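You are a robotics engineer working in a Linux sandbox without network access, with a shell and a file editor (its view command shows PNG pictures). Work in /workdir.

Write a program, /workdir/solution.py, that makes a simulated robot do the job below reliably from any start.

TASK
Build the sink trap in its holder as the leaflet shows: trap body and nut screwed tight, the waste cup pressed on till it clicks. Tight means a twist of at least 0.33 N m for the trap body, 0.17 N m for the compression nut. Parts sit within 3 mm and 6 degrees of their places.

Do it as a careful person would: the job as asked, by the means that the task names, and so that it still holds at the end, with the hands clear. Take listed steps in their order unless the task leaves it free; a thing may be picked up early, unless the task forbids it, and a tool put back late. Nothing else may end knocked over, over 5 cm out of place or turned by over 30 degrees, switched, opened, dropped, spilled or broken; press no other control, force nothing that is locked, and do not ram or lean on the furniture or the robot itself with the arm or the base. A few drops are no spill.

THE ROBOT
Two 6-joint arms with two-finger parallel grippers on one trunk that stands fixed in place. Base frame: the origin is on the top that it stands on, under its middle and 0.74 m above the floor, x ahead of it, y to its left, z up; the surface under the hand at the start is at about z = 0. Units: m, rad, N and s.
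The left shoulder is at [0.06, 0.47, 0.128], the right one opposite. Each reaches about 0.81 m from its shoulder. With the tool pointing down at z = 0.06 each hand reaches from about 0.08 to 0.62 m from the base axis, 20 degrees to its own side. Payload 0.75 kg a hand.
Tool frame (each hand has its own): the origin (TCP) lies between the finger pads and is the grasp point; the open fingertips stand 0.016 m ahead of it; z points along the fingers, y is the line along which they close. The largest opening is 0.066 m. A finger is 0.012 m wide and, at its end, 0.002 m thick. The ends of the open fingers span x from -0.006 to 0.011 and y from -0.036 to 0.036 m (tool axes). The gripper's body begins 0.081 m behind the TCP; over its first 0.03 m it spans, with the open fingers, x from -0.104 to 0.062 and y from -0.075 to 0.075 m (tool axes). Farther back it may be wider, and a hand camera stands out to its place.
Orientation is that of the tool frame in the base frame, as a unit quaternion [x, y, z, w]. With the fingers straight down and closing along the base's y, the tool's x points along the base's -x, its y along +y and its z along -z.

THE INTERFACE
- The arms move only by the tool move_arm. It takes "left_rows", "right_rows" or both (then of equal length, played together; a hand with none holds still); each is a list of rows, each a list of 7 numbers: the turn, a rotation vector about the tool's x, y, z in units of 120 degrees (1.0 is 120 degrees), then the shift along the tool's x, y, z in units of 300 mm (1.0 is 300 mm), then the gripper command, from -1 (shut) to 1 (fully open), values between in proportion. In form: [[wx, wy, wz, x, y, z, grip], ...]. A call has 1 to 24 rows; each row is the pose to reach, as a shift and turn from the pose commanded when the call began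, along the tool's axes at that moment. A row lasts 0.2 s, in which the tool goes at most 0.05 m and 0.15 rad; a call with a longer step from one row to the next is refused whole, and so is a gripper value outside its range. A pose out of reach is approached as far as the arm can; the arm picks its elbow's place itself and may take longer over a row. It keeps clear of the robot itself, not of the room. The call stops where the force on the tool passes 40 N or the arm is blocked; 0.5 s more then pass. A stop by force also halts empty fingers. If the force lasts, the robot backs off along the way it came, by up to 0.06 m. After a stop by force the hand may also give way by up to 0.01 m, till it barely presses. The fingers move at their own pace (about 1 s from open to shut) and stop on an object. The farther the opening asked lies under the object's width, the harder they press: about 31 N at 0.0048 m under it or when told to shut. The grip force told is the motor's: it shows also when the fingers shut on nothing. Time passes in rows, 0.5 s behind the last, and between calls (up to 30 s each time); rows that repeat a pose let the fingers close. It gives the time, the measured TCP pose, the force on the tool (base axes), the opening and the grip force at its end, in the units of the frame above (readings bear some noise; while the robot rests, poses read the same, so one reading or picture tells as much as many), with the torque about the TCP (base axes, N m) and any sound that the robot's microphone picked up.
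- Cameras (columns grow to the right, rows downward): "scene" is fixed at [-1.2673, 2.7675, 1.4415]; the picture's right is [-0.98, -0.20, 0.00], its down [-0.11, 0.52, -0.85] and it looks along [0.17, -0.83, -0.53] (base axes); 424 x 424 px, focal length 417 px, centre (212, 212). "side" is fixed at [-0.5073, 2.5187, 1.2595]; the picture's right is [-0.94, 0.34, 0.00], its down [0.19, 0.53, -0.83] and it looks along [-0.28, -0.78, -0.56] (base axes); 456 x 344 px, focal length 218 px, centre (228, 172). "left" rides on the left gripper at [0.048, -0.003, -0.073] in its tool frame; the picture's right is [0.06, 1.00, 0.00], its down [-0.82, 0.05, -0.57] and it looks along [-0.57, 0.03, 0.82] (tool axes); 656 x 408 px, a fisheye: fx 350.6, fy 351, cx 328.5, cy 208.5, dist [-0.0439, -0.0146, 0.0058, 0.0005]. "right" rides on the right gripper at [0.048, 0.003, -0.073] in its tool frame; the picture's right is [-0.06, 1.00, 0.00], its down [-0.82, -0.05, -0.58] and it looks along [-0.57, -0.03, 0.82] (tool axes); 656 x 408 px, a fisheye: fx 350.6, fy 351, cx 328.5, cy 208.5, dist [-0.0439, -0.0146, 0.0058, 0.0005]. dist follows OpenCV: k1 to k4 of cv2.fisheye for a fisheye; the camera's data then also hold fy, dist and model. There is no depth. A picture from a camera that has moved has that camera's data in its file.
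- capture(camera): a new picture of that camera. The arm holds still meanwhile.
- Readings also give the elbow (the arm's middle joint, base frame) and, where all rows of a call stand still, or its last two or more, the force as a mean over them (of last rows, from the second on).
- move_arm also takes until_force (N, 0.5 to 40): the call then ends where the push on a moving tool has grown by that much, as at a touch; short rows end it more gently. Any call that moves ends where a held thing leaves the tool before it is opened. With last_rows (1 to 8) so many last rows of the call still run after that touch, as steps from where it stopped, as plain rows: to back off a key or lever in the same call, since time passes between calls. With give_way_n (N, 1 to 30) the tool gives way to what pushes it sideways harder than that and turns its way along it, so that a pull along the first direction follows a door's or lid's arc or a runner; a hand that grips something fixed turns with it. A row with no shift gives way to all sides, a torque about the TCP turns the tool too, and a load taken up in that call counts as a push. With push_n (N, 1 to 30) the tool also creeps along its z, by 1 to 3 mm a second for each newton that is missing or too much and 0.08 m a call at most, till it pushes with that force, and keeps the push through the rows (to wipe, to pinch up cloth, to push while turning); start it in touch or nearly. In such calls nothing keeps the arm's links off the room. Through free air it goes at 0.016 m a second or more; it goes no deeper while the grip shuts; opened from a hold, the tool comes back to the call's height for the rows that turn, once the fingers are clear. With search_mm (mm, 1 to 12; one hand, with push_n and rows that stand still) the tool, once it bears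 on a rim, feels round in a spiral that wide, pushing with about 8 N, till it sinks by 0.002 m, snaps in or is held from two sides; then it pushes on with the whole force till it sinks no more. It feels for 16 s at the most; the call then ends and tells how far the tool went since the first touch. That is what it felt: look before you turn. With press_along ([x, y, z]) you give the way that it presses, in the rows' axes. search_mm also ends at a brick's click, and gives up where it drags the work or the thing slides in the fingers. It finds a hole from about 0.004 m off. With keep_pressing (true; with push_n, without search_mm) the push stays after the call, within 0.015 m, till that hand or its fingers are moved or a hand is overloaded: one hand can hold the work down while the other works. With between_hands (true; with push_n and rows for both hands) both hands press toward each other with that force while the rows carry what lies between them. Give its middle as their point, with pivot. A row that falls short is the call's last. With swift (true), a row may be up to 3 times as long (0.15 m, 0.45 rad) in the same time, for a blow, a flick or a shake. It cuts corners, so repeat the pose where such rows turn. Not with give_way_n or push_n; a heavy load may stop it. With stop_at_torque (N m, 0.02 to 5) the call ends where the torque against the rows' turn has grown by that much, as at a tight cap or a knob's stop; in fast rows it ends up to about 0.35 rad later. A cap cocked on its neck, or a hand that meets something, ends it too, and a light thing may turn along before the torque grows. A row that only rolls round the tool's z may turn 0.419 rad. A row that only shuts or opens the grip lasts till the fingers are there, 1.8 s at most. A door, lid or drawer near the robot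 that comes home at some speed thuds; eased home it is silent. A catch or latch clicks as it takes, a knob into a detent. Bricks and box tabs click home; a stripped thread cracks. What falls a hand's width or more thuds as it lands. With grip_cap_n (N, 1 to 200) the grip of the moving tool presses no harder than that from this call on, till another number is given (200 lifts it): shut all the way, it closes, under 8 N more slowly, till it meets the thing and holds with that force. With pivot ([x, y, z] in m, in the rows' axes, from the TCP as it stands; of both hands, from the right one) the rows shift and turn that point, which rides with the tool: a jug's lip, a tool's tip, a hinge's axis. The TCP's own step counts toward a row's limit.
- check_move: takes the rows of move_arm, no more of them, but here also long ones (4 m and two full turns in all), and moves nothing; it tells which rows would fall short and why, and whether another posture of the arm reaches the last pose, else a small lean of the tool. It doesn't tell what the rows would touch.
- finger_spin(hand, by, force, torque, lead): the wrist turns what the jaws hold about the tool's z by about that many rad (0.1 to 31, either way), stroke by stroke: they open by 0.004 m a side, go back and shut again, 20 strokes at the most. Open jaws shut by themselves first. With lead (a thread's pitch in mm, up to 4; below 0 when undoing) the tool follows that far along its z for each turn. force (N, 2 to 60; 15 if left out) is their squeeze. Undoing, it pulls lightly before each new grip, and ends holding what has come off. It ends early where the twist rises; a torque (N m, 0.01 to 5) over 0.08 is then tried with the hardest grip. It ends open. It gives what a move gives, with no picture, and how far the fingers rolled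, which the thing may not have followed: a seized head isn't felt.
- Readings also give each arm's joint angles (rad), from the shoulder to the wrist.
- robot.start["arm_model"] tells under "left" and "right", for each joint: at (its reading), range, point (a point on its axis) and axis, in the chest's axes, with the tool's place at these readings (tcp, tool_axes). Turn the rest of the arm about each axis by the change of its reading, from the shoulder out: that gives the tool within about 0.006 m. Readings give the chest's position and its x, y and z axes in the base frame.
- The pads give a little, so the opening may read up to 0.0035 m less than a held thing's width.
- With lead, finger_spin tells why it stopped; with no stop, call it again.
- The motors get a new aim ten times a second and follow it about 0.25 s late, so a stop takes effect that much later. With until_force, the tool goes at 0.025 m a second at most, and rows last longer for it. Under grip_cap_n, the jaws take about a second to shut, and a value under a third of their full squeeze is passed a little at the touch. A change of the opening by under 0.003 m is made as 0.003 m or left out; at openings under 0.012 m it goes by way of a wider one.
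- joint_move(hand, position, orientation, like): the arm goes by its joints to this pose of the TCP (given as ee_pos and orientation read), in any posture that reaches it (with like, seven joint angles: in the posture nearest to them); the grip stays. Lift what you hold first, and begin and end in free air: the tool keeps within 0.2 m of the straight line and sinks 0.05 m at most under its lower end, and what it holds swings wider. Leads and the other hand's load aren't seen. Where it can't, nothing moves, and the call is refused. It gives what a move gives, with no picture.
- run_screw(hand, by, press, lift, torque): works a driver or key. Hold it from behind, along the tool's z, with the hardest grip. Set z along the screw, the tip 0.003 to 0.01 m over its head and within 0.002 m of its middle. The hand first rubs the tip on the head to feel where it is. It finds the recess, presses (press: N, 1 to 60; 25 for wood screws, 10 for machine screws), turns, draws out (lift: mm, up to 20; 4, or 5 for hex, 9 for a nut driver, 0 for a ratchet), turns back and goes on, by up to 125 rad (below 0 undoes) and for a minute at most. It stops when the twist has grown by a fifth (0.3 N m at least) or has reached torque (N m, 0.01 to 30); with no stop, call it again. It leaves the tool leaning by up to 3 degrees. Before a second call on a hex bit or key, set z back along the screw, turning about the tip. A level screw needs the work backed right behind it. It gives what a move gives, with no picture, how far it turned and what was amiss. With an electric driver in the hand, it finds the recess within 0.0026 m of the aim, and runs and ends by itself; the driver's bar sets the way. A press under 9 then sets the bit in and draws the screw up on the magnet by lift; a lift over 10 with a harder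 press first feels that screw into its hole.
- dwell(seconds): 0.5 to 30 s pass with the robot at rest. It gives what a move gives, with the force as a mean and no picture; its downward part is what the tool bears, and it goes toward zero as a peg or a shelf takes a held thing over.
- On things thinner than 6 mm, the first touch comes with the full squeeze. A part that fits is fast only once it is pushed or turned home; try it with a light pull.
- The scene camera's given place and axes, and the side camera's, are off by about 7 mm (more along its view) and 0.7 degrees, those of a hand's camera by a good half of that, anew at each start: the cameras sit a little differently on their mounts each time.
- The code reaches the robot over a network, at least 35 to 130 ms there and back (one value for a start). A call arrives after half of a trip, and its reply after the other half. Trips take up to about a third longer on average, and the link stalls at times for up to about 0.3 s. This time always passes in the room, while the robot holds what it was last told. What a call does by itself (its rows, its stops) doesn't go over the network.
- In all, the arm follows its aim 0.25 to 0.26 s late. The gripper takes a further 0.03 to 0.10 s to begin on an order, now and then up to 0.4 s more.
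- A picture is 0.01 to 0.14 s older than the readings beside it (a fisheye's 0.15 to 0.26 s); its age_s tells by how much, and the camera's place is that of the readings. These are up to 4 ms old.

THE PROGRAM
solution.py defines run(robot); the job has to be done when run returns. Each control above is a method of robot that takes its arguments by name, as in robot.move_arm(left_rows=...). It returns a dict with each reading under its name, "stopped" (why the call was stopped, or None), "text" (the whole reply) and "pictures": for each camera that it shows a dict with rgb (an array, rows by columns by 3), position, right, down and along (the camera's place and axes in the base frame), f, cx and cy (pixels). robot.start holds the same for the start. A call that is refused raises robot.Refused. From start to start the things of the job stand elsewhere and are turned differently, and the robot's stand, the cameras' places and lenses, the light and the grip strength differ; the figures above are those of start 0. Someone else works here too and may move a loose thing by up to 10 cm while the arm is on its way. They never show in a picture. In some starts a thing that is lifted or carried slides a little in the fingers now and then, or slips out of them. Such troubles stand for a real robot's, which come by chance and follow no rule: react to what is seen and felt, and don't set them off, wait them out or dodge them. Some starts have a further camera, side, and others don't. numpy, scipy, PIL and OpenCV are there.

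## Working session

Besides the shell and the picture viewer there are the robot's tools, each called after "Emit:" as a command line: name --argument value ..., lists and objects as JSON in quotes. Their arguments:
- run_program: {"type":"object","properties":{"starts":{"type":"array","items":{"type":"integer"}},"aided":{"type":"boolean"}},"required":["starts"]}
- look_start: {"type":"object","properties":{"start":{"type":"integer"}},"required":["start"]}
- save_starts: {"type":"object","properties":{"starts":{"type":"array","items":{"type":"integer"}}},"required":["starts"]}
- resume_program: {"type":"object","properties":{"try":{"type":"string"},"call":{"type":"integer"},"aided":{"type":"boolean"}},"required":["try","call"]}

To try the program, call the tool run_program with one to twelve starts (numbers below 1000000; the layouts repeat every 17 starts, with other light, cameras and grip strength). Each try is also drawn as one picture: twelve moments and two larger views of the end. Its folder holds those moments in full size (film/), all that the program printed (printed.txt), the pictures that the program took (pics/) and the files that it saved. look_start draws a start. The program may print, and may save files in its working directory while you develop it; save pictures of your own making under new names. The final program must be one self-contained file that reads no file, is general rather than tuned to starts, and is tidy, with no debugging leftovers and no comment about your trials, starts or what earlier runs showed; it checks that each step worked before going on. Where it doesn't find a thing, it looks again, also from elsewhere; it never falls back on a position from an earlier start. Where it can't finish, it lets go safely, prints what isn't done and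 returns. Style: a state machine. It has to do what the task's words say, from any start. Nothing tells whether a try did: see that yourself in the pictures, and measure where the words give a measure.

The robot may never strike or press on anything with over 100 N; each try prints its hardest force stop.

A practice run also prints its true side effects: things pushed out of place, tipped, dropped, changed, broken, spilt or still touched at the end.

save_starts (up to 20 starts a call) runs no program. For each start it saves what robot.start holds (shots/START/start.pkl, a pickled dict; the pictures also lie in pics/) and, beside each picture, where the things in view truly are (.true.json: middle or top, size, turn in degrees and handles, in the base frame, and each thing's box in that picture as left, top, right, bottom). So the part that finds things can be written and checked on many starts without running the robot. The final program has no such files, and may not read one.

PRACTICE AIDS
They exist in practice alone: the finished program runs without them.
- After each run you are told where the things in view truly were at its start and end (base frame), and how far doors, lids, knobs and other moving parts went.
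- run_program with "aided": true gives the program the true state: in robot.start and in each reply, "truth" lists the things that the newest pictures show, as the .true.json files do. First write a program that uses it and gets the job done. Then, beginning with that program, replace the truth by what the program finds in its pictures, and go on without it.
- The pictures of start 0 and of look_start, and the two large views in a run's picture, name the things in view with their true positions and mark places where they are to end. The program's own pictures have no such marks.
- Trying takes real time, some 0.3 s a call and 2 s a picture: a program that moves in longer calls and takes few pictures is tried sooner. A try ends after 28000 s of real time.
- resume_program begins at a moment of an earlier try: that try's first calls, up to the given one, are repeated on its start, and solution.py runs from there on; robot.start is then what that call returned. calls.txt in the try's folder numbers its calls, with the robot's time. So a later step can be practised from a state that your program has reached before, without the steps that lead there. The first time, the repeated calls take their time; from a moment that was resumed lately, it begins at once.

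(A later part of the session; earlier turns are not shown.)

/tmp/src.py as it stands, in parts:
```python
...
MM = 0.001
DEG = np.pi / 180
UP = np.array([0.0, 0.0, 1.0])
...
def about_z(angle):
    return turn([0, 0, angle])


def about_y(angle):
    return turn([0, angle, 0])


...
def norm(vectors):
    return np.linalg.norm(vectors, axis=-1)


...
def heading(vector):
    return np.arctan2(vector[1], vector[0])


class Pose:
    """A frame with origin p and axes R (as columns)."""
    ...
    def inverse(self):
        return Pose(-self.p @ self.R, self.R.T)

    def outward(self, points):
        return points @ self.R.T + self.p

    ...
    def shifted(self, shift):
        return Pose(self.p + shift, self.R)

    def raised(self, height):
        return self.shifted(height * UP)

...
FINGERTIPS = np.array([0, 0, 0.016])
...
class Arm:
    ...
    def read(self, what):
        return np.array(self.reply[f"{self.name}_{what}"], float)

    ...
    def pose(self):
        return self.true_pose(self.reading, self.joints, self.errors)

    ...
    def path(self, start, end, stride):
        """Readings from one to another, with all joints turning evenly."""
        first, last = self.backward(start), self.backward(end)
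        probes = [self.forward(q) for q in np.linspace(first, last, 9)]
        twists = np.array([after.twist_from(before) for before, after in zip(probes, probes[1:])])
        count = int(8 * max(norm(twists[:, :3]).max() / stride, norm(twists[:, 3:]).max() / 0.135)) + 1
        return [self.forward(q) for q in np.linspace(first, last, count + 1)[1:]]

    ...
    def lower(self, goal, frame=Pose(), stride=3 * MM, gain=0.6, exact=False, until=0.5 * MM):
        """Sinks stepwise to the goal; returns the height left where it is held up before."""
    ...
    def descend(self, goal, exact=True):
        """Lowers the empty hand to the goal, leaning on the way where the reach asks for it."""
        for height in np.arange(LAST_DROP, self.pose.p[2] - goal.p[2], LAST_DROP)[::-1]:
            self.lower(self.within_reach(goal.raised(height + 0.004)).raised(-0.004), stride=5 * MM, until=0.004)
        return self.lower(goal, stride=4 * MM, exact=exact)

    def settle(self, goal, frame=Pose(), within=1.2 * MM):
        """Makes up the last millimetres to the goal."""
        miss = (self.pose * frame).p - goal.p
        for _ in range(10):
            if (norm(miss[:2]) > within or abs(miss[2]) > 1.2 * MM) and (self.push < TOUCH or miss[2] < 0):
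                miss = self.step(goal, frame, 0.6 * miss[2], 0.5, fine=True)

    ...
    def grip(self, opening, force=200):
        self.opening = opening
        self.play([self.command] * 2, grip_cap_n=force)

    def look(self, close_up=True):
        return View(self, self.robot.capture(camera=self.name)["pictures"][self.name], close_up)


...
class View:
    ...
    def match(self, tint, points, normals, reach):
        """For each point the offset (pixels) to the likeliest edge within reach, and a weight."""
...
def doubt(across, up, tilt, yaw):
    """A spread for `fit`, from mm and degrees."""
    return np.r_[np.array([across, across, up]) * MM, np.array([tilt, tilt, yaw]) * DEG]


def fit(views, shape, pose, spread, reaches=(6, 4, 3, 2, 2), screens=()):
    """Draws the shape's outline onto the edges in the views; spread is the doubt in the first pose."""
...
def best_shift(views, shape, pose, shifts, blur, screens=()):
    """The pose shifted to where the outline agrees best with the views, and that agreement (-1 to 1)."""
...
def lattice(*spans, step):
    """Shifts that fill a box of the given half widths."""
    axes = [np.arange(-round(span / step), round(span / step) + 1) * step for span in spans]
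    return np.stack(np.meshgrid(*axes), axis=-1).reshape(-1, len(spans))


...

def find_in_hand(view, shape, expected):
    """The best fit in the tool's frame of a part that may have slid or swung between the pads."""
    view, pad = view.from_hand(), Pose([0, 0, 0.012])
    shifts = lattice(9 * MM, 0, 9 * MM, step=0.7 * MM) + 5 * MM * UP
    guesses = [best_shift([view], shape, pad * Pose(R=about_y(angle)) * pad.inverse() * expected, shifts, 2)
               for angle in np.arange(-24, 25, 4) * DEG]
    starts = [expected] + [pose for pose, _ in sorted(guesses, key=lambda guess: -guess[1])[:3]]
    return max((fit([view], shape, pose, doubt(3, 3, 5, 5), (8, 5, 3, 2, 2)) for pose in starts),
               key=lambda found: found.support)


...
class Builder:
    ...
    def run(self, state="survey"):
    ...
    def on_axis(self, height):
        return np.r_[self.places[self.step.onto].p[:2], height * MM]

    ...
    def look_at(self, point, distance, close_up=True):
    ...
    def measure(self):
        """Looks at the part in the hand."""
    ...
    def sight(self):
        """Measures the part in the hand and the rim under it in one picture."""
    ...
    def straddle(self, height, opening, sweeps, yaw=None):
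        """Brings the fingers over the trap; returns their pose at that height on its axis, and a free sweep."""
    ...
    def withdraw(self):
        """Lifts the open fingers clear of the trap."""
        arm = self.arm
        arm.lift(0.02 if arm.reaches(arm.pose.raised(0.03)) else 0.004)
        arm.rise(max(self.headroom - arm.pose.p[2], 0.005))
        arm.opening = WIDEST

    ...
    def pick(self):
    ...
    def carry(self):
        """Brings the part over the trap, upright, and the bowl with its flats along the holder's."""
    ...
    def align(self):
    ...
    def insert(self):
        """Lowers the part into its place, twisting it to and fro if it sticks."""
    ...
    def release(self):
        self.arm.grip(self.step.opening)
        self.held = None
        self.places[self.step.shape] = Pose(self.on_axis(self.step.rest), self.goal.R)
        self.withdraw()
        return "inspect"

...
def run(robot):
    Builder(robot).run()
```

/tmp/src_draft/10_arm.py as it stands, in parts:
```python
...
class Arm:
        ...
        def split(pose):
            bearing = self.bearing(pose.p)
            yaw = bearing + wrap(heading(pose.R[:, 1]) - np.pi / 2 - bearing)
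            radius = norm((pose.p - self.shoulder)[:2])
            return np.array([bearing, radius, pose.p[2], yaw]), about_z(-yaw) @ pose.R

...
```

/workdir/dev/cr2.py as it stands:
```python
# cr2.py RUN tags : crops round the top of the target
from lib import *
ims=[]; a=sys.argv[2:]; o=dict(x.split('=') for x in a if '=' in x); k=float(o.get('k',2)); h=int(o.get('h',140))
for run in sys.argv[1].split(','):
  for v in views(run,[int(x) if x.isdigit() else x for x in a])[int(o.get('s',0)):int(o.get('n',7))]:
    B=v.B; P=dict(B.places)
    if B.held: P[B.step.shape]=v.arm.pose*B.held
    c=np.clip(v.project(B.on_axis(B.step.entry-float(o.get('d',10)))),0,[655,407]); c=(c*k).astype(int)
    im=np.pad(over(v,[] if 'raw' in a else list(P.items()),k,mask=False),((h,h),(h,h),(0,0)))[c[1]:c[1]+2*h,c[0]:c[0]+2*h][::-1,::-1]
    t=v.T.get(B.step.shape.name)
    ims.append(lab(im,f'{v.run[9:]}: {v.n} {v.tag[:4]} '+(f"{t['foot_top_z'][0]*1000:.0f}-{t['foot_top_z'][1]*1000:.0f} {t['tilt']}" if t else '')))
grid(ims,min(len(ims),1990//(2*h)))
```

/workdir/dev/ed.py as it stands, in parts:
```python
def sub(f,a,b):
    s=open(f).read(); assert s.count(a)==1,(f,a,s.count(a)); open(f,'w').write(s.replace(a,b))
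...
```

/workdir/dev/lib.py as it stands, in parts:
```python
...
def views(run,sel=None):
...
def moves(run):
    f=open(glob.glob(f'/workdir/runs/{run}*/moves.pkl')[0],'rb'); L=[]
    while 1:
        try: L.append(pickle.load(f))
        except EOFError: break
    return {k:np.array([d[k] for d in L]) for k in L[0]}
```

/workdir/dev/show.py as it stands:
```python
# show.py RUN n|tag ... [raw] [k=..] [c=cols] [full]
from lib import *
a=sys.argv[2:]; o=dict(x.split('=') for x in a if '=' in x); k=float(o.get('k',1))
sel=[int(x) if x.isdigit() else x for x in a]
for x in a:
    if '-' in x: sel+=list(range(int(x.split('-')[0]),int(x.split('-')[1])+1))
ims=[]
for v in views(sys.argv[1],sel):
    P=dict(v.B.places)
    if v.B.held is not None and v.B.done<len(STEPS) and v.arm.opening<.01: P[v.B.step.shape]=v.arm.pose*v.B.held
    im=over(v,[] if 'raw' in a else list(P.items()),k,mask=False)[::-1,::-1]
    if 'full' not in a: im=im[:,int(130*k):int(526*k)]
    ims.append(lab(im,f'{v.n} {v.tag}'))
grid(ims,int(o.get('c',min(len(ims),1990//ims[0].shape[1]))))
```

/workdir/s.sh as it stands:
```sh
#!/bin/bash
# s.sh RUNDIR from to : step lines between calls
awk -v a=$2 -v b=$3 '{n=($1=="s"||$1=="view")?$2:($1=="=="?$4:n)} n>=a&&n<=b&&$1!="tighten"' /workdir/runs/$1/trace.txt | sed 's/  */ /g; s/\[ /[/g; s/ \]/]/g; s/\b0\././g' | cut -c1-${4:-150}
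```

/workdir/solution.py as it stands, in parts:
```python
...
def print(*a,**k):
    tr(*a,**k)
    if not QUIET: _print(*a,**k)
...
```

View /tmp/b.png

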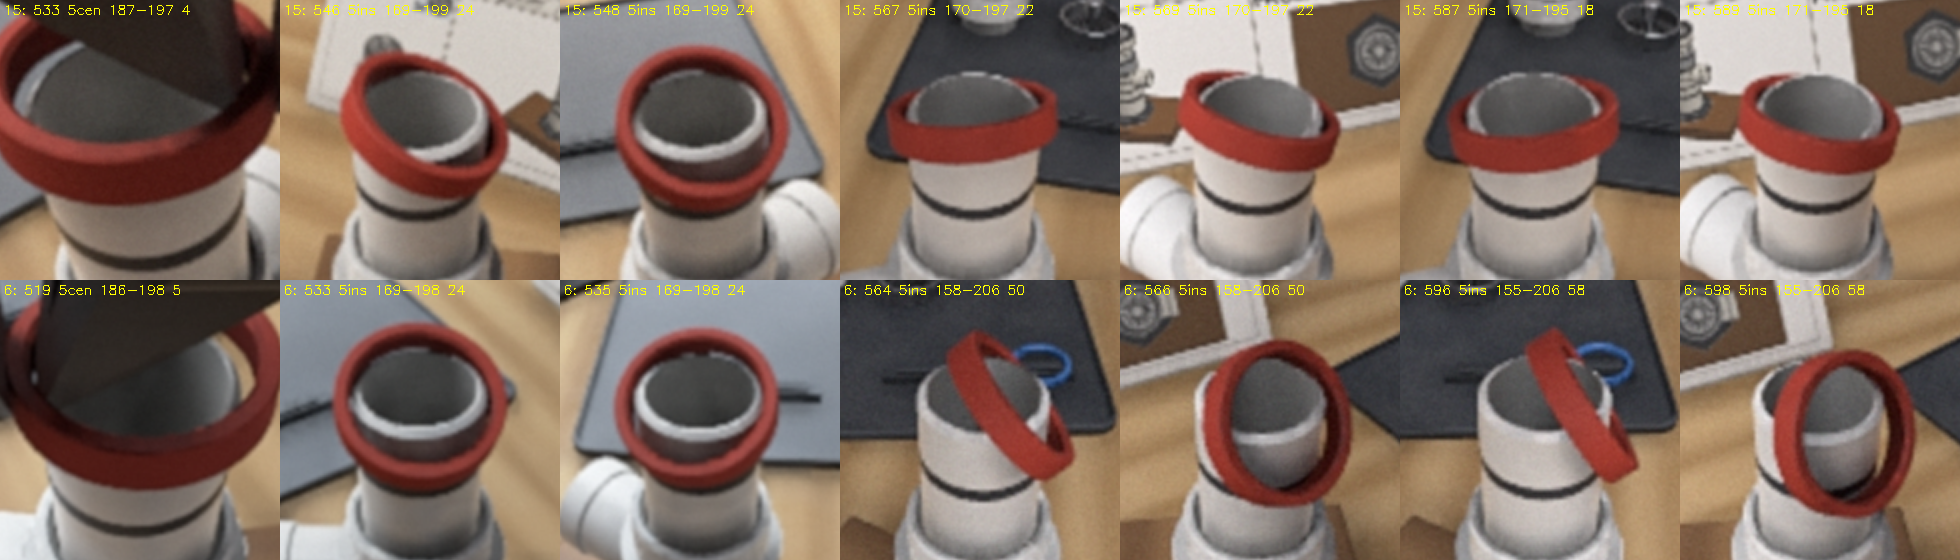

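View /tmp/a.png

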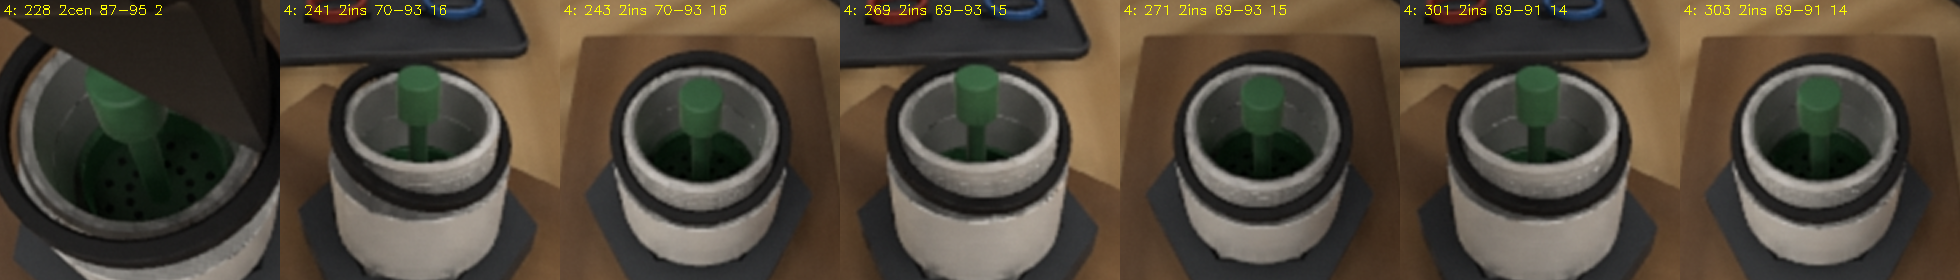

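```bash
cd /workdir && ls -t dev/*.py | head -5; ls runs/028_start10 runs/028_start10/ck; ./c.sh 028_start10; grep view runs/028_start10/trace.txt | cut -c1-170 | head; cat dev/ed.py
```

```text
dev/cr2.py
dev/q.py
dev/crop.py
dev/e6.py
dev/t4.py
runs/028_start10:
calls.txt
ck
film
film.png
moves.pkl
pics
printed.txt
solution.py
trace.txt
views.pkl

runs/028_start10/ck:
201_2pick.pkl
216_2recover.pkl
222_2recover.pkl
224_2locate.pkl
228_2pick.pkl
243_2recover.pkl
250_2recover.pkl
252_2locate.pkl
256_2search.pkl
261_2locate.pkl
265_2search.pkl
269_2locate.pkl
273_2search.pkl
277_2locate.pkl
281_2search.pkl
283_2recover.pkl
285_2locate.pkl
285_2search.pkl
291_2give_up.pkl

##### 028_start10
[2] PIC201 pick left lean 0 .8 135 [-.1 .1 0] closed .0563 4.3 #216 move_arm: stopped in row 1 (left hand): the held thing left the tool bowl seal, pick: stopped in row 1 (left hand): the held thing left the tool REC216 bowl seal, recover: the hand is empty REC222 LOC224 locate .72 261 [-2.7 -.7 11.8 -0 -0 -0] 0 PIC228 pick left lean 0 .77 135 [.4 -.1 -0] closed .0549 3.8 #243 move_arm: stopped in row 1 (left hand): the held thing left the tool bowl seal, pick: stopped in row 1 (left hand): the held thing left the tool REC243 bowl seal, recover: the hand is empty REC250 LOC252 locate .04 264 [5.4 3.9 5.1 -0 -0 -0] 0 SEA256 search [.3 .2 0] (np.float64(.36), array([273.99, 232.48,   3.76])) LOC261 locate .29 262 [-.1 .7 1.9 -0 0 0] 0 SEA265 search [.3 .2 0] (np.float64(.4), array([274.29, 233.24,   4.2 ])) LOC269 locate .33 264 [-.7 -.1 1.5 -0 0 -0] 0 SEA273 search [.3 .2 0] (np.float64(.36), array([275.24, 232.87,   3.4 ])) LOC277 locate .33 267 [-1.8 .4 2.7 -0 0 0] 0 SEA281 TIGHTWAY [57.4 54.6 15.3] bowl seal, search: there is no free way REC283 LOC285 SEA285 search [.3 .1 0] None TIGHTWAY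 [27.8 36.9 49] bowl seal, search: there is no free way GIV291 Not done: bowl seal, trap body, inlet pipe, pipe seal, thrust ring, compression nut, waste cup, strainer basket
   view 203 [('p bowl', [0.267, 0.024], [0.025, 0.087], 0, -86.0), ('l seal', [0.254, 0.213], [0.012, 0.017], 0, -90.0)]
   view 226 [('p bowl', [0.267, 0.024], [0.025, 0.087], 0, -86.0), ('l seal', [0.254, 0.211], [0.012, 0.017], 0, -97.0)]
   view 228 [('p bowl', [0.267, 0.024], [0.025, 0.087], 0, -86.0), ('l seal', [0.254, 0.211], [0.012, 0.017], 0, -97.0)]
   view 230 [('p bowl', [0.267, 0.024], [0.025, 0.087], 0, -86.0), ('l seal', [0.254, 0.211], [0.012, 0.017], 0, -97.0)]
   view 254 [('p bowl', [0.267, 0.024], [0.025, 0.087], 0, -86.0), ('l seal', [0.271, 0.232], [0.002, 0.023], 12, -98.0)]
   view 256 [('p bowl', [0.267, 0.024], [0.025, 0.087], 0, -86.0), ('l seal', [0.271, 0.232], [0.002, 0.023], 12, -98.0)]
   view 258 [('p bowl', [0.267, 0.024], [0.025, 0.087], 0, -86.0), ('l seal', [0.271, 0.232], [0.002, 0.023], 12, -98.0)]
   view 261 [('p bowl', [0.267, 0.024], [0.025, 0.087], 0, -86.0), ('l seal', [0.271, 0.232], [0.002, 0.023], 12, -98.0)]
   view 263 [('p bowl', [0.267, 0.024], [0.025, 0.087], 0, -86.0), ('l seal', [0.271, 0.232], [0.002, 0.023], 12, -98.0)]
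   view 265 [('p bowl', [0.267, 0.024], [0.025, 0.087], 0, -86.0), ('l seal', [0.271, 0.232], [0.002, 0.023], 12, -98.0)]

def sub(f,a,b):
    s=open(f).read(); assert s.count(a)==1,(f,a,s.count(a)); open(f,'w').write(s.replace(a,b))
def between(f,a,b,new):
    s=open(f).read(); i=s.index(a); j=s.index(b,i+1) if b else len(s); open(f,'w').write(s[:i]+new+s[j:])
H,A,S,V,C,P,B=['/workdir/src/'+n+'.py' for n in '00_head 10_arm 20_shapes 30_vision 40_calib 50_plan 60_builder'.split()]
```

```bash
cd /workdir && diff <(sed -n '/^STEPS/,/^]/p' runs/028_start10/solution.py) <(sed -n '/^STEPS/,/^]/p' src/50_plan.py); ./s.sh 028_start10 208 222; cd dev; python3 -c "
from lib import *
m=moves('028_start10')
print([(int(n),round(g*1000,1)) for n,g in zip(m['n'],m['gap']) if 211<n<223 or 238<n<251])"; sed -n '214,218p' ../runs/028_start10/calls.txt | cut -c1-200
```

```text
 s 208 [-.1 -.4 5.7] [-. -.2 -.1] [.9 -1.5 4.]
 s 209 [1. -.4 4.2] [-.6 -.4 -.1] [1.2 -2. 3.4]
 s 210 [.2 .8 .8] [-.9 -.6 -.3] [2.2 -2.4 3.2]
 s 211 [-.1 .7 -.4] [-1. -.8 .3] [2.2 -2.6 1.4]
closed .0563 4.3
 s 213 [-.2 1.2 -8.2] [.4 . -.1] [.9 -2.2 -4.9]
 s 214 [-.6 1.2 -4.4] [.2 .1 .1] [-.7 1.7 -4.8]
 s 215 [-.8 . -3.3] [.1 .3 -.5] [.2 . -4.8]
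 #216 move_arm: stopped in row 1 (left hand): the held thing left the tool; the commanded pose is now the measured one
bowl seal, pick: stopped in row 1 (left hand): the held thing left the tool; the commanded pose is now the measured one
== 2recover call 216 t 407.1
 s 217 [-.7 .4 -11.9] [-. .1 -.] [1.4 -2.1 -4.7]
 s 218 [-1. 1.6 -9.7] [.4 .3 -.] [-.4 -.2 -5.9]
 s 219 [.1 1.2 -7.4] [.4 .2 .1] [-.3 . -5.4]
 s 220 [.6 . -5.5] [.3 .2 .1] [-.4 .4 -6.1]
 s 221 [1.3 -1.8 -1.] [-.3 -.4 .2] [3. -2.9 -4.2]
 s 222 [1.1 -1.9 2.3] [-.6 -.5 .2] [2.8 -4.2 -4.4]
bowl seal, recover: the hand is empty
== 2recover call 222 t 412.2
[(212, np.float64(56.3)), (213, np.float64(56.3)), (214, np.float64(52.5)), (215, np.float64(54.6)), (216, np.float64(36.0)), (217, np.float64(23.8)), (218, np.float64(11.9)), (219, np.float64(0.0)), (220, np.float64(0.0)), (221, np.float64(0.0)), (222, np.float64(0.0)), (239, np.float64(65.8)), (240, np.float64(54.9)), (241, np.float64(54.2)), (242, np.float64(52.2)), (243, np.float64(37.1)), (244, np.float64(22.0)), (245, np.float64(4.2)), (246, np.float64(0.0)), (247, np.float64(0.0)), (248, np.float64(0.0)), (249, np.float64(0.0)), (250, np.float64(0.0))]
214 404.2 s move_arm
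215 405.7 s move_arm
216 407.1 s move_arm
217 408.0 s move_arm
218 408.8 s move_arm
```

```bash
cd /workdir && cat > dev/rs.py <<'E'
import glob,re,sys,ast
for f in sorted(sum([glob.glob(f'/workdir/runs/{r}*/trace.txt') for r in sys.argv[1:]],[])):
    tag=''; out={}
    for l in open(f):
        l=l.strip(); m=re.match(r'== (\d+)(\w+) call (\d+)',l)
        if m: n,tag=m[1],m[2]; first=True; continue
        if l.startswith('view') and '[' in l and n in '256' and tag in('insert','centre','inspect','engage','hang') and (first or tag!='inspect'):
            T=ast.literal_eval(l[l.index('['):]); first=False
            r=[t for t in T if t[0] in('l seal','e seal','t ring')]; o=[t for t in T if t not in r]
            if r and o:
                r=r[0];o=o[0]; d=((r[1][0]-o[1][0])**2+(r[1][1]-o[1][1])**2)**.5
                s=f"{tag[0]}{tag[-1]}{r[2][0]*1000:.0f}/{r[3]}°/{d*1000:.0f}"
                L=out.setdefault(n,[])
                if tag!='inspect' and L and L[-1][:2]==s[:2]: L[-1]=s
                elif len(L)<6: L.append(s)
    if out: print(f.split('/')[-2],' | '.join(k+': '+' '.join(v) for k,v in out.items()))
E
python3 dev/rs.py 02
```

```text
021_start0 2: it85/1°/0 it71/0°/0
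021_start11 2: it86/2°/2 it71/17°/1 it71/0°/0 | 5: it184/2°/1 it144/0°/0 | 6: it186/4°/1 it152/0°/0
021_start8 2: it87/3°/2 it68/17°/1 it71/0°/1 | 5: it184/4°/1 it144/0°/0 it144/0°/1 | 6: it185/4°/0 it152/0°/0
023_start11 5: it185/2°/0 it144/0°/0 | 6: it186/3°/0 it152/0°/1
027_start10 2: it86/1°/1 it71/0°/1 | 5: it186/1°/0 it172/17°/1 it144/0°/1 | 6: it184/4°/3 it160/50°/6 it143/82°/18 it143/84°/16
029_start0 2: ce87/1°/1 it70/14°/1 it71/0°/1 | 5: ce187/3°/2 it171/23°/1 it167/39°/4 it158/60°/11
029_start1 2: ce87/2°/1 it71/0°/1 | 5: ce186/3°/0 it144/0°/1 | 6: ce186/3°/1 it152/0°/1
029_start15 2: ce88/2°/0 it71/0°/1 | 5: ce187/4°/1 it169/24°/2 it170/22°/1 it171/18°/1
029_start3 2: ce86/1°/1 it71/0°/1 | 5: ce184/5°/1 it144/0°/0 | 6: ce187/3°/1 it152/0°/0
029_start4 2: ce87/2°/1 it70/16°/1 it69/15°/1 it69/14°/0 it69/14°/0 it69/14°/0
029_start6 2: ce88/2°/1 it71/0°/1 | 5: ce186/5°/2 it169/24°/2 it158/50°/7 it155/58°/10
```

```bash
cd /workdir && cat > dev/x2.py <<'E'

def experiment(B,rb):
    st=B.step; st.wall=0; st.width=41; st.tips=-3
    def close(width,squeeze):
        a=B.arm
        for o in (44,41,38,35,31,27,38):
            a.grip(o*MM); a.grip(o*MM); _print(o,round(a.gap/MM,1),a.read('grasp_force')); a.look()
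    B.close=close
    B.pick(); _print(B.arm.gap,B.arm.read('grasp_force')); B.carry(); B.align(); _print(B.arm.gap,B.arm.read('grasp_force'))
    a=B.arm
    a.lower(B.goal.raised(MM), B.held, stride=2.5*MM); B.sight()
    for d in (3,6,12,25):
        l=a.lower(B.goal.raised(-d*MM), B.held, gain=0.25); _print(d,l,a.gap,a.read('grasp_force')); B.measure()
    B.release(); a.look()
E
./mk.py from=029_start15:5pick exp=dev/x2.py
```

```text
resume /workdir/runs/029_start15/ck/494_5pick.pkl
```

Emit:
resume_program --try "029_start15" --call 494 --aided true

```text
start 15: the program ran to its end; ended at 650 s after 81 calls; force stops 0; side effects: none; picture: runs/030_start15/film.png
truly, at the start (base frame, m): trap holder middle [0.384, 0.018, 0.02], turned 17.0 degrees; trap bowl middle [0.418, 0.346, 0.035], turned -87.0 degrees; sediment catcher middle [0.424, 0.226, 0.034], turned -87.0 degrees; bowl seal middle [0.339, 0.222, 0.015], turned -87.0 degrees; inlet pipe middle [0.435, -0.2, 0.041], turned -90.0 degrees; pipe seal middle [0.35, -0.2, 0.016], turned -90.0 degrees; thrust ring middle [0.27, -0.2, 0.015], turned -90.0 degrees; strainer basket middle [0.357, -0.31, 0.02], turned -90.0 degrees; trap body middle [0.329, 0.348, 0.038], turned -125.0 degrees; compression nut middle [0.181, -0.355, 0.014], turned 67.0 degrees; waste cup middle [0.435, -0.31, 0.024], turned -90.0 degrees; grey parts tray middle [0.346, 0.282, 0.008], turned -87.0 degrees; black parts tray middle [0.355, -0.265, 0.008], turned -90.0 degrees; sink trap leaflet middle [0.65, -0.034, 0.133], turned -95.0 degrees
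truly, at the end (base frame, m): trap holder middle [0.384, 0.018, 0.02], turned 17.0 degrees; trap bowl middle [0.384, 0.018, 0.056], turned -166.0 degrees; sediment catcher middle [0.385, 0.018, 0.071], turned -127.0 degrees; bowl seal middle [0.384, 0.018, 0.074], turned -136.0 degrees; inlet pipe middle [0.384, 0.018, 0.151], turned -62.0 degrees; pipe seal middle [0.38, -0.054, 0.02], turned 28.0 degrees; thrust ring middle [0.27, -0.2, 0.015], turned -90.0 degrees; strainer basket middle [0.357, -0.31, 0.02], turned -90.0 degrees; trap body middle [0.393, 0.023, 0.11], turned 29.0 degrees; waste cup middle [0.435, -0.31, 0.024], turned -90.0 degrees; grey parts tray middle [0.346, 0.282, 0.008], turned -87.0 degrees; sink trap leaflet middle [0.65, -0.034, 0.133], turned -95.0 degrees; black parts tray middle [0.355, -0.265, 0.008], turned -90.0 degrees
44 43.7 0.0
41 40.9 0.0
38 37.8 0.5
35 33.3 0.1
31 29.4 0.2
27 29.7 17.3
38 37.8 0.0
0.0381 0.2
0.0378 0.1
3 0.0003825809295389948 0.0378 0.0
6 -5.481282134922605e-05 0.0378 0.0
12 -0.0002807415517903089 0.0378 0.0
25 -0.0010159904207701076 0.0378 0.2
END 5release 575
```

```bash
cd /workdir && ./c.sh 030; grep view runs/030*/trace.txt | sed 's/.*e seal//' | tr '\n' ' '; cd dev; python3 show.py 030 490-580 raw k=.7 c=7
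```

```text
##### 030_start15
[5] PIC494 pick right lean 25 .65 91 [.3 -.2 0] held .0381 .79 [-1.3 -.8 4 .5 -3.5 -0] CAR533 #535 move_arm: heard: thud ALI535 held .0378 .06 [-9.2 -1.6 -2.7 -1.9 -7.1 .6] target .69 62 [-.3 -0 -.2] held .0378 .19 [4.2 -.3 2.7 .1 -8.7 -.1] target .61 62 [.1 .1 .2] held .0378 .21 [2.5 -.5 .1 .2 -9 -.1] held .0378 .22 [.7 -.4 -1.8 .1 -10.1 -.1] held .0378 .25 [-2 .3 -7.2 .1 -11 0] held .0378 .06 [-.6 -.4 9.7 1.3 3.5 -.7] REL564
', [0.35, -0.2], [0.012, 0.02], 0, -90.0)] ', [0.35, -0.2], [0.012, 0.02], 0, -90.0)] ', [0.35, -0.2], [0.012, 0.02], 0, -90.0)] ', [0.35, -0.2], [0.012, 0.02], 0, -90.0)] ', [0.35, -0.201], [0.012, 0.02], 0, -92.0)] ', [0.35, -0.201], [0.012, 0.02], 0, -94.0)] ', [0.349, -0.201], [0.012, 0.021], 1, -96.0)] ', [0.349, -0.201], [0.012, 0.02], 0, -96.0)] ', [0.347, -0.202], [0.033, 0.041], 1, -95.0)] ', [0.384, -0.085], [0.008, 0.033], 18, -42.0)] ', [0.38, -0.054], [-0.009, 0.048], 90, 28.0)] ', [0.38, -0.054], [-0.009, 0.048], 90, 28.0)] ', [0.38, -0.054], [-0.009, 0.048], 90, 28.0)] ', [0.38, -0.054], [-0.009, 0.048], 90, 28.0)] ', [0.38, -0.054], [-0.009, 0.048], 90, 28.0)] ', [0.38, -0.054], [-0.009, 0.048], 90, 28.0)] 
```

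View /tmp/a.png

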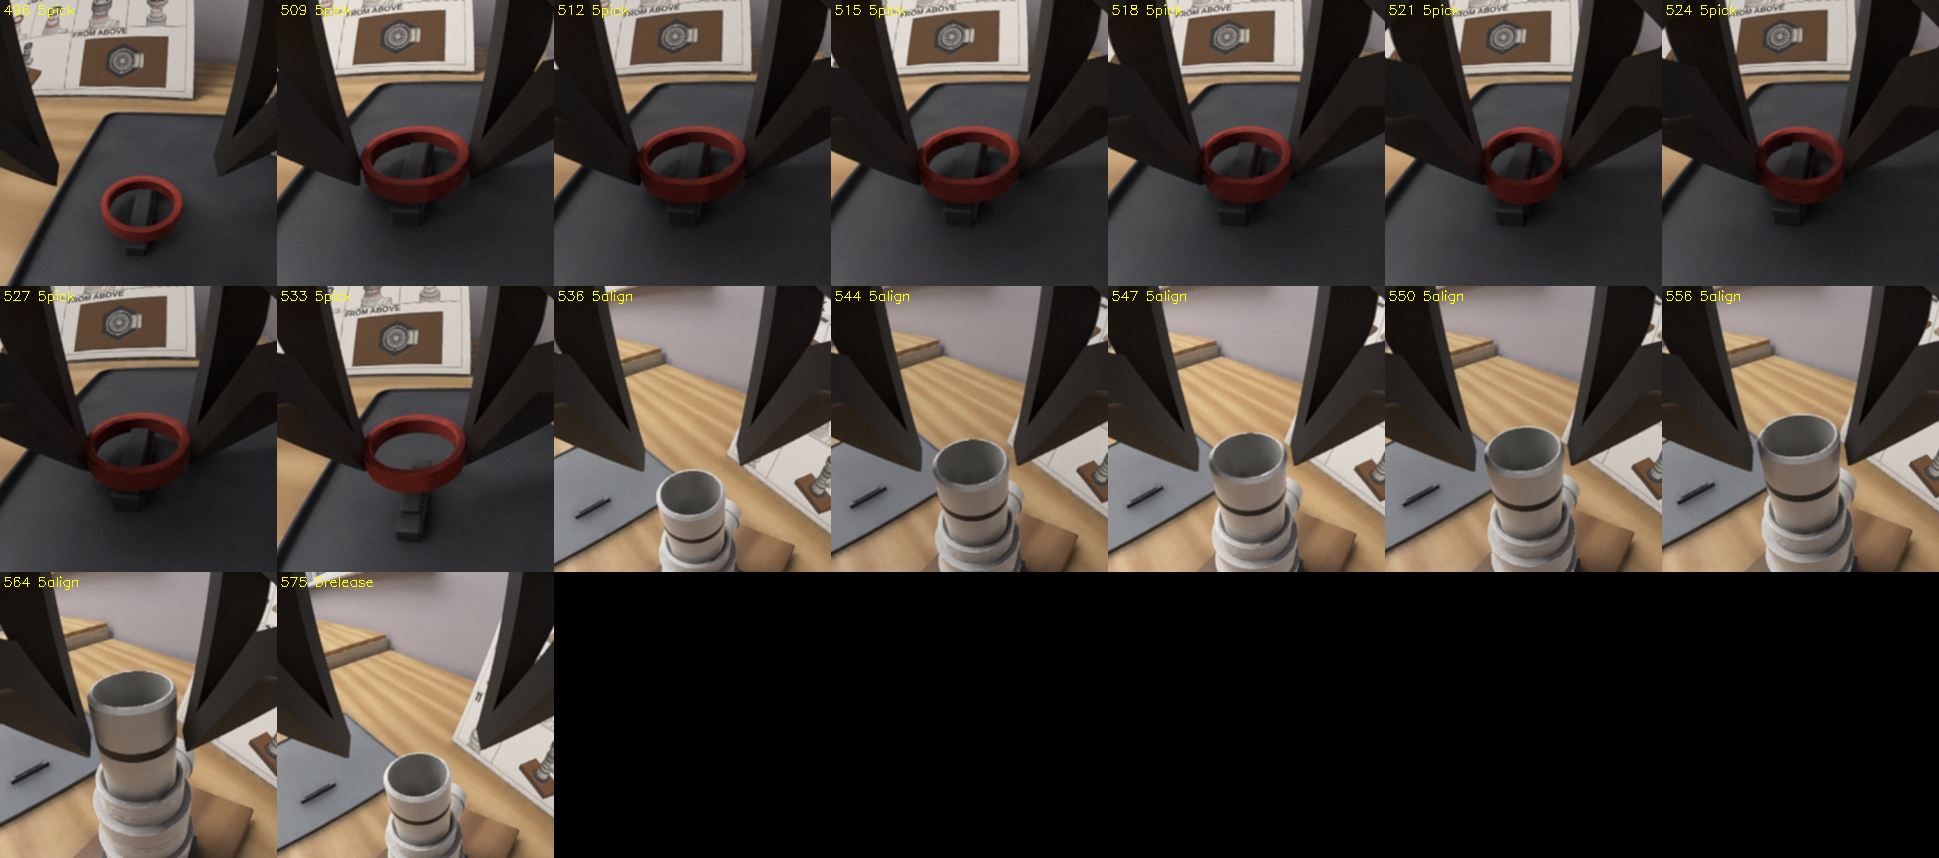

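```bash
cd /workdir && python3 - <<'E'
import glob,re
for f in sorted(glob.glob('runs/02[1-9]*/trace.txt')):
    if '028' in f: continue
    out=[]
    for l in open(f):
        m=re.match(r'== (\d+)(\w+) call (\d+)',l)
        if m: tag=m[1]+m[2][:3]; continue
        if l.startswith('held'):
            x=[float(t) for t in l.replace('[',' ').replace(']',' ').split()[1:]]
            if x[1]>.33 and (max(map(abs,x[2:5]))>2 or max(map(abs,x[5:7]))>7): out.append(tag+str([round(t) for t in x[2:7]]).replace(' ',''))
    print(f.split('/')[1],' '.join(out))
E
cd dev; python3 - <<'E'
from lib import *
for r in ('027_start10','029'):
  for v in views(r,lambda d:d['tag'] in('2align','5align','6align')):
    B=v.B; h=B.held.inverse(); c=h.outward(np.array([[-1.18,0,15.9],[8.57,0,15.9]])*MM)/MM
    print(v.run[4:],v.tag[0],'tips',c[:,2].round(1),'r',norm(c[:,:2]).round(1),'ringx',round(B.held.p[0]/MM,1),v.gap,end=' | ')
E
```

```text
021_start0 1ali[0,0,6,0,1]
021_start11 
021_start8 1pic[0,0,-3,-1,-2]
022_start11 
023_start11 9ins[-4,0,-2,1,-13]
024_start11 
025_start11 
026_start11 
027_start0 
027_start1 
027_start10 1pic[2,-2,-1,2,2]
027_start12 
027_start13 
027_start15 
027_start3 
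027_start4 
027_start5 
027_start6 
027_start7 
027_start9 
029_start0 4ali[1,0,3,1,0] 4ins[2,0,-1,-1,1]
029_start1 
029_start15 
029_start3 
029_start4 
029_start6 
start10 2 tips [1.5 1.4] r [26.2 26.3] ringx 3.3 0.0038 | start10 5 tips [1.7 0.2] r [18.7 18.7] ringx 3.7 0.0032 | start10 6 tips [ 0.2 -1.1] r [18.9 18.9] ringx 3.6 0.0035 | start0 2 tips [0.8 0.6] r [26.4 26.7] ringx 2.9 0.0032 | start0 5 tips [5.1 1. ] r [19.1 19.1] ringx 4.9 0.0038 | start1 2 tips [1.6 1.8] r [26.8 26.9] ringx 3.5 0.0024 | start1 5 tips [2.2 2.3] r [18.8 18.9] ringx 3.6 0.0034 | start1 6 tips [1.7 2. ] r [18.7 18.9] ringx 3.3 0.0031 | start15 2 tips [0.8 0.9] r [26.3 26.7] ringx 2.5 0.0022 | start15 5 tips [3.8 0.1] r [18.9 18.8] ringx 4.7 0.0039 | start3 2 tips [1.1 1.2] r [26.9 27.1] ringx 3.2 0.0039 | start3 5 tips [3.7 1.5] r [18.9 18.9] ringx 4.2 0.0035 | start3 6 tips [ 1.7 -0.5] r [18.9 18.9] ringx 3.9 0.0035 | start4 2 tips [2.1 1.9] r [26.7 27.1] ringx 2.8 0.0036 | start6 2 tips [1.6 1.7] r [26.6 26.6] ringx 3.9 0.0024 | start6 5 tips [3.3 0.2] r [18.5 18.5] ringx 4.1 0.0039 | 
```

```bash
cd /workdir/dev && python3 - <<'E'
from ed import *
sub(V,'''def find_in_hand(''','''def seek_askew(views, shape, middle, tilts, across, up, screens=()):
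    """The best fit of the shape with its middle near that point, leaning any way by one of the tilts (degrees)."""
    foot, shifts = Pose(-shape.height / 2 * UP), lattice(across * MM, across * MM, up * MM, step=2 * MM)
    guesses = [best_shift(views, shape, Pose(middle, about_z(yaw) @ about_y(tilt * DEG)) * foot, shifts, 2.5, screens)
               for tilt in tilts for yaw in np.arange(0, 360, 20 if tilt else 360) * DEG]
    starts = [pose for pose, _ in sorted(guesses, key=lambda guess: -guess[1])[:4]]
    return max((fit(views, shape, pose, doubt(3, 3, 10, 10), (8, 5, 3, 2, 2), screens) for pose in starts),
               key=lambda found: found.support)


def find_in_hand(''')
E
cat > q.py <<'E'
from lib import *
for r,tags in (('029_start15','5'),('029_start6','5'),('029_start0','25'),('029_start4','2'),('027_start10','56')):
  W=views(r,[t+'inspect' for t in tags])
  for i in range(0,min(len(W),10),2):
    vs=W[i:i+2]; B=vs[0].B; st=B.step; t=time.time(); T=vs[0].T[st.shape.name]
    f=seek_askew(vs,st.shape,B.on_axis(st.entry-6),(15,30,45,60,80),10,6,[(o,B.places[o]) for o in B.stack])
    c=f.pose.outward(st.shape.height/2*UP)
    print(r,vs[0].n,round(f.support,2),f.count,round(f.pose.tilt/DEG),T['tilt'],((c-T['centre'])/MM).round(1),round(heading(f.pose.R[:,2])/DEG),round(time.time()-t,1))
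E
python3 q.py
```

```text
029_start15 546 0.7 157 24 24 [ 5.9  3.9 -1.7] -73 2.6
029_start15 567 0.68 123 22 22 [ 6.9  3.2 -1.7] -62 2.8
029_start15 587 0.65 131 18 18 [ 6.7  3.3 -1.4] -53 2.9
029_start6 533 0.72 169 25 24 [-0.7 -2.9 -1.5] -108 2.4
029_start6 564 0.67 144 50 50 [-1.9 -3.2 -0.9] -166 2.3
029_start6 596 0.61 139 58 58 [-1.6 -2.7 -1.1] -164 2.4
029_start0 245 0.72 185 14 14 [ 5.8 -1.8 -0.2] -160 3.1
029_start0 284 0.73 150 0 0 [ 5.4 -2.4 -1.5] -115 2.9
029_start0 612 0.74 164 24 23 [ 4.8 -2.2 -1.6] -132 2.3
029_start0 643 0.66 136 38 39 [ 4.8 -2.3 -0.2] -146 2.3
029_start0 678 0.63 146 60 60 [ 5.1 -2.3 -0.6] -162 2.3
029_start4 241 0.75 209 17 16 [-3.8  1.5 -0.2] 139 2.8
029_start4 269 0.74 190 17 15 [-3.9  0.4 -1.5] 114 2.9
029_start4 301 0.79 200 15 14 [-4.   1.1 -1. ] 114 3.1
029_start4 307 0.86 200 14 14 [-4.   1.1 -1. ] 115 3.0
029_start4 313 0.79 200 14 14 [-4.   0.9 -1.2] 115 2.9
027_start10 553 0.81 146 17 17 [ 0.9  2.5 -1.4] -51 2.4
027_start10 599 0.14 118 77 0 [-11.4  10.6  24.1] -168 2.3
027_start10 647 0.66 126 50 50 [ 1.7  2.  -1.1] -15 2.4
027_start10 687 0.27 94 82 82 [-3.8  1.5  0.5] -163 2.4
027_start10 714 0.3 92 85 84 [-2.7  2.2  0.1] -162 2.3
```

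```bash
cd /workdir && cat > dev/x2.py <<'E'

def experiment(B,rb):
    st=B.step; shape=st.shape
    def say(t):
        B.arm.look(); T=[x for x in rb.truth if x['name']==shape.name][0]; _print(t,T['foot_top_z'],T['tilt'],B.arm.gap,B.arm.read('grasp_force'),B.arm.read('wrist_force'),((B.arm.pose.outward(FINGERTIPS)-B.on_axis(st.entry))/MM).round(1))
    views=B.look_at(B.on_axis(st.entry),0.17)
    f=seek_askew(views,shape,B.on_axis(st.entry-6),(15,30,45,60,80),10,6,[(o,B.places[o]) for o in B.stack])
    g=st.ledge[0]
    pose,_=B.straddle((st.entry+1.5)*MM,max(g-30,0)*MM,(0,),heading(f.pose.R[:,2])+np.pi/2)
    pose=pose*Pose([-3.7*MM,0,0])
    a=B.arm; a.descend(pose); a.settle(pose); say('in')
    for o in (g-22,g-18,g-14,g-10,g-6,g-3,g):
        a.grip(o*MM); say(o)
    a.descend(pose.raised((st.seat+st.ledge[1]-st.entry)*MM),exact=False); say('down')
    B.withdraw(); say('end')
E
ls runs/029_start15/ck | grep 5insp;  ls runs/029_start4/ck | grep 2insp | head -1; ./mk.py from=029_start15:5inspect exp=dev/x2.py
```

```text
544_5inspect.pkl
565_5inspect.pkl
585_5inspect.pkl
239_2inspect.pkl
resume /workdir/runs/029_start15/ck/544_5inspect.pkl
```

Emit:
resume_program --try "029_start15" --call 544 --aided true

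```text
start 15: the program ran to its end; ended at 676 s after 54 calls; force stops 0; side effects: none; picture: runs/031_start15/film.png
truly, at the start (base frame, m): trap holder middle [0.384, 0.018, 0.02], turned 17.0 degrees; trap bowl middle [0.418, 0.346, 0.035], turned -87.0 degrees; sediment catcher middle [0.424, 0.226, 0.034], turned -87.0 degrees; bowl seal middle [0.339, 0.222, 0.015], turned -87.0 degrees; inlet pipe middle [0.435, -0.2, 0.041], turned -90.0 degrees; pipe seal middle [0.35, -0.2, 0.016], turned -90.0 degrees; thrust ring middle [0.27, -0.2, 0.015], turned -90.0 degrees; strainer basket middle [0.357, -0.31, 0.02], turned -90.0 degrees; trap body middle [0.329, 0.348, 0.038], turned -125.0 degrees; compression nut middle [0.181, -0.355, 0.014], turned 67.0 degrees; waste cup middle [0.435, -0.31, 0.024], turned -90.0 degrees; grey parts tray middle [0.346, 0.282, 0.008], turned -87.0 degrees; black parts tray middle [0.355, -0.265, 0.008], turned -90.0 degrees; sink trap leaflet middle [0.65, -0.034, 0.133], turned -95.0 degrees
truly, at the end (base frame, m): trap holder middle [0.384, 0.018, 0.02], turned 17.0 degrees; trap bowl middle [0.384, 0.018, 0.056], turned -166.0 degrees; bowl seal middle [0.384, 0.018, 0.074], turned -135.0 degrees; inlet pipe middle [0.384, 0.018, 0.151], turned -62.0 degrees; pipe seal middle [0.384, 0.018, 0.148], turned -37.0 degrees; thrust ring middle [0.269, -0.201, 0.015], turned -90.0 degrees; strainer basket middle [0.357, -0.31, 0.02], turned -90.0 degrees; trap body middle [0.393, 0.023, 0.11], turned 29.0 degrees; compression nut middle [0.181, -0.355, 0.014], turned 67.0 degrees; waste cup middle [0.435, -0.31, 0.024], turned -90.0 degrees; black parts tray middle [0.354, -0.265, 0.008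], turned -90.0 degrees; sink trap leaflet middle [0.65, -0.034, 0.133], turned -95.0 degrees; yellow t-shirt middle [0.448, -0.575, 0.036], its own corners (two of the hem, then the upper outer ends) [[0.413, -0.519, 0.006], [0.427, -0.559, 0.006], [0.398, -0.654, 0.009], [0.541, -0.538, 0.005]], the middle of its top edge [0.494, -0.655, 0.013], 25% lying open; washing basket middle [0.46, -0.568, 0.038], turned -180.0 degrees; grey parts tray middle [0.346, 0.282, 0.008], turned -87.0 degrees
in [0.169, 0.199] 25 0.005 0.1 [-6.3  7.4 -6.4] [4.2 1.9 1.9]
13 [0.169, 0.199] 25 0.0129 0.0 [-5.1  7.8 -5.8] [3.6 2.3 3. ]
17 [0.17, 0.199] 23 0.0168 0.0 [-0.2 -0.7 -1. ] [3.6 2.2 3.2]
21 [0.171, 0.198] 21 0.021 0.2 [-1.2  0.6 -1.8] [3.6 2.1 3.3]
25 [0.144, 0.152] 0 0.0249 0.1 [-0.8  0.2 -1.5] [3.6 2.  3.5]
29 [0.144, 0.152] 0 0.0288 0.0 [ 6.6 -8.8  4.8] [4.1 1.5 3.6]
32 [0.144, 0.152] 0 0.0319 0.0 [ 7.  -7.1  4.1] [4.3 1.2 3.6]
35 [0.144, 0.152] 0 0.035 0.0 [  8.2 -10.9   5.2] [4.4 1.1 1.2]
down [0.144, 0.155] 3 0.035 0.1 [-0.3 -0.8 -0.2] [  3.2   1.  -33. ]
end [0.144, 0.152] 0 0.035 0.1 [ 10.7 -15.5   5.3] [ 2.8  0.  10.2]
END  598
```

```bash
cd /workdir && python3 - <<'E'
import sys; sys.path.insert(0,'dev')
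from ed import *
f='dev/x2.py'
sub(f,"a=B.arm; a.descend(pose); a.settle(pose); say('in')","a=B.arm; off=(f.pose.outward(shape.height*UP)-B.on_axis(0))*[1,1,0]; a.descend(pose.shifted(off)); say('in'); a.settle(pose); say('mid')")
sub(f,"(g-22,g-18,g-14,g-10,g-6,g-3,g)","(g-20,g-10,g-5,g)")
sub(f,"B.arm.gap,B.arm.read('grasp_force'),B.arm.read('wrist_force'),","")
E
./mk.py from=029_start6:562_5inspect exp=dev/x2.py
```

```text
resume /workdir/runs/029_start6/ck/562_5inspect.pkl
```

Emit:
resume_program --try "029_start6" --call 562 --aided true

```text
start 6: the program ran to its end; ended at 724 s after 44 calls; force stops 0; side effects: none; picture: runs/032_start6/film.png
truly, at the start (base frame, m): trap holder middle [0.259, 0.074, 0.02], turned -24.0 degrees; trap bowl middle [0.37, 0.404, 0.035], turned -89.0 degrees; sediment catcher middle [0.371, 0.284, 0.034], turned -89.0 degrees; bowl seal middle [0.286, 0.283, 0.015], turned -89.0 degrees; inlet pipe middle [0.391, -0.147, 0.041], turned -84.0 degrees; pipe seal middle [0.306, -0.156, 0.016], turned -84.0 degrees; thrust ring middle [0.226, -0.164, 0.015], turned -84.0 degrees; strainer basket middle [0.324, -0.265, 0.02], turned -84.0 degrees; trap body middle [0.22, 0.411, 0.038], turned 18.0 degrees; compression nut middle [0.101, -0.311, 0.014], turned 93.0 degrees; waste cup middle [0.402, -0.257, 0.024], turned -84.0 degrees; black parts tray middle [0.318, -0.22, 0.008], turned -84.0 degrees; grey parts tray middle [0.296, 0.343, 0.008], turned -89.0 degrees; sink trap leaflet middle [0.597, 0.119, 0.133], turned -95.0 degrees
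truly, at the end (base frame, m): trap holder middle [0.259, 0.074, 0.02], turned -24.0 degrees; trap bowl middle [0.259, 0.074, 0.056], turned -146.0 degrees; inlet pipe middle [0.259, 0.073, 0.15], turned -57.0 degrees; pipe seal middle [0.259, 0.073, 0.183], turned -39.0 degrees; thrust ring middle [0.226, -0.164, 0.015], turned -84.0 degrees; strainer basket middle [0.324, -0.265, 0.02], turned -84.0 degrees; trap body middle [0.251, 0.079, 0.11], turned 150.0 degrees; compression nut middle [0.101, -0.311, 0.014], turned 93.0 degrees; waste cup middle [0.402, -0.257, 0.024], turned -84.0 degrees; black parts tray middle [0.318, -0.22, 0.008], turned -84.0 degrees; yellow t-shirt middle [0.398, -0.525, 0.036], its own corners (two of the hem, then the upper outer ends) [[0.363, -0.469, 0.006], [0.377, -0.509, 0.006], [0.348, -0.604, 0.009], [0.491, -0.488, 0.005]], the middle of its top edge [0.444, -0.605, 0.013], 25% lying open; washing basket middle [0.41, -0.518, 0.038], turned -180.0 degrees; grey parts tray middle [0.296, 0.343, 0.008], turned -90.0 degrees; sink trap leaflet middle [0.597, 0.119, 0.133], turned -95.0 degrees
truly, parts that move: mailer front wall turns from 90 (shut) to 0 (open) degrees: 0 at the start, 0 to 0 on the way, 0 at the end
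in [0.158, 0.206] 50 [-11.1  -4.6   1.9]
mid [0.17, 0.201] 26 [ 1.  -4.5  2.7]
15 [0.169, 0.199] 24 [ 1.1 -4.6  2.9]
25 [0.172, 0.198] 20 [ 1.2 -4.7  2.9]
30 [0.173, 0.197] 18 [ 1.2 -4.7  3. ]
35 [0.174, 0.197] 17 [ 1.2 -4.8  3.1]
down [0.174, 0.194] 16 [ 1.5 -5.2 -0.4]
end [0.173, 0.194] 20 [ 0.1 -3.9 21.9]
END  606
```

```bash
cd /workdir && ./mk.py from=029_start4:239_2inspect exp=dev/x2.py
```

```text
resume /workdir/runs/029_start4/ck/239_2inspect.pkl
```

Emit:
resume_program --try "029_start4" --call 239 --aided true

```text
start 4: the program ran to its end; ended at 345 s after 51 calls; force stops 0; side effects: none; picture: runs/033_start4/film.png
truly, at the start (base frame, m): trap holder middle [0.263, 0.003, 0.02], turned -36.0 degrees; trap bowl middle [0.397, 0.334, 0.035], turned -85.0 degrees; sediment catcher middle [0.407, 0.215, 0.034], turned -85.0 degrees; bowl seal middle [0.322, 0.207, 0.015], turned -85.0 degrees; inlet pipe middle [0.395, -0.205, 0.041], turned -87.0 degrees; pipe seal middle [0.311, -0.209, 0.016], turned -87.0 degrees; thrust ring middle [0.231, -0.213, 0.015], turned -87.0 degrees; strainer basket middle [0.323, -0.318, 0.02], turned -87.0 degrees; trap body middle [0.29, 0.444, 0.034], turned -29.0 degrees; compression nut middle [0.123, -0.327, 0.014], turned -67.0 degrees; waste cup middle [0.401, -0.314, 0.024], turned -87.0 degrees; grey parts tray middle [0.327, 0.268, 0.008], turned -85.0 degrees; black parts tray middle [0.319, -0.273, 0.008], turned -87.0 degrees; sink trap leaflet middle [0.582, -0.002, 0.133], turned -90.0 degrees
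truly, at the end (base frame, m): trap holder middle [0.263, 0.003, 0.02], turned -36.0 degrees; trap bowl middle [0.262, 0.003, 0.056], turned -96.0 degrees; sediment catcher middle [0.261, 0.003, 0.071], turned -70.0 degrees; bowl seal middle [0.262, 0.003, 0.074], turned -137.0 degrees; inlet pipe middle [0.395, -0.205, 0.041], turned -87.0 degrees; pipe seal middle [0.311, -0.209, 0.016], turned -87.0 degrees; thrust ring middle [0.231, -0.213, 0.015], turned -87.0 degrees; strainer basket middle [0.323, -0.318, 0.02], turned -87.0 degrees; trap body middle [0.29, 0.444, 0.034], turned -29.0 degrees; waste cup middle [0.401, -0.314, 0.024], turned -87.0 degrees; grey parts tray middle [0.327, 0.268, 0.008], turned -85.0 degrees; black parts tray middle [0.319, -0.273, 0.008], turned -87.0 degrees; sink trap leaflet middle [0.582, -0.002, 0.133], turned -90.0 degrees; mailer front wall middle [0.215, 0.01, -0.281], turned to 0.0 degrees (shut 90.0, open 0.0)
truly, parts that move: mailer front wall turns from 90 (shut) to 0 (open) degrees: 0 at the start, 0 to 0 on the way, 0 at the end
in [0.07, 0.093] 16 [0.8 3.6 1.6]
mid [0.07, 0.093] 16 [2.7 3.5 0.6]
31 [0.07, 0.093] 16 [3.  3.4 0.3]
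41 [0.07, 0.093] 16 [2.9 3.1 0.4]
46 [0.073, 0.093] 13 [2.6 2.8 0.6]
51 [0.075, 0.092] 11 [2.  3.8 0.6]
down [0.077, 0.091] 7 [ 4.8  2.6 -1.5]
end [0.071, 0.076] 0 [ 6.2  0.9 23.1]
END  290
```

```bash
cd /workdir/dev && python3 cr2.py 031,032,033 $(seq 240 620) raw s=3 n=10 k=1.3 d=0
```

```text
(no output)
```

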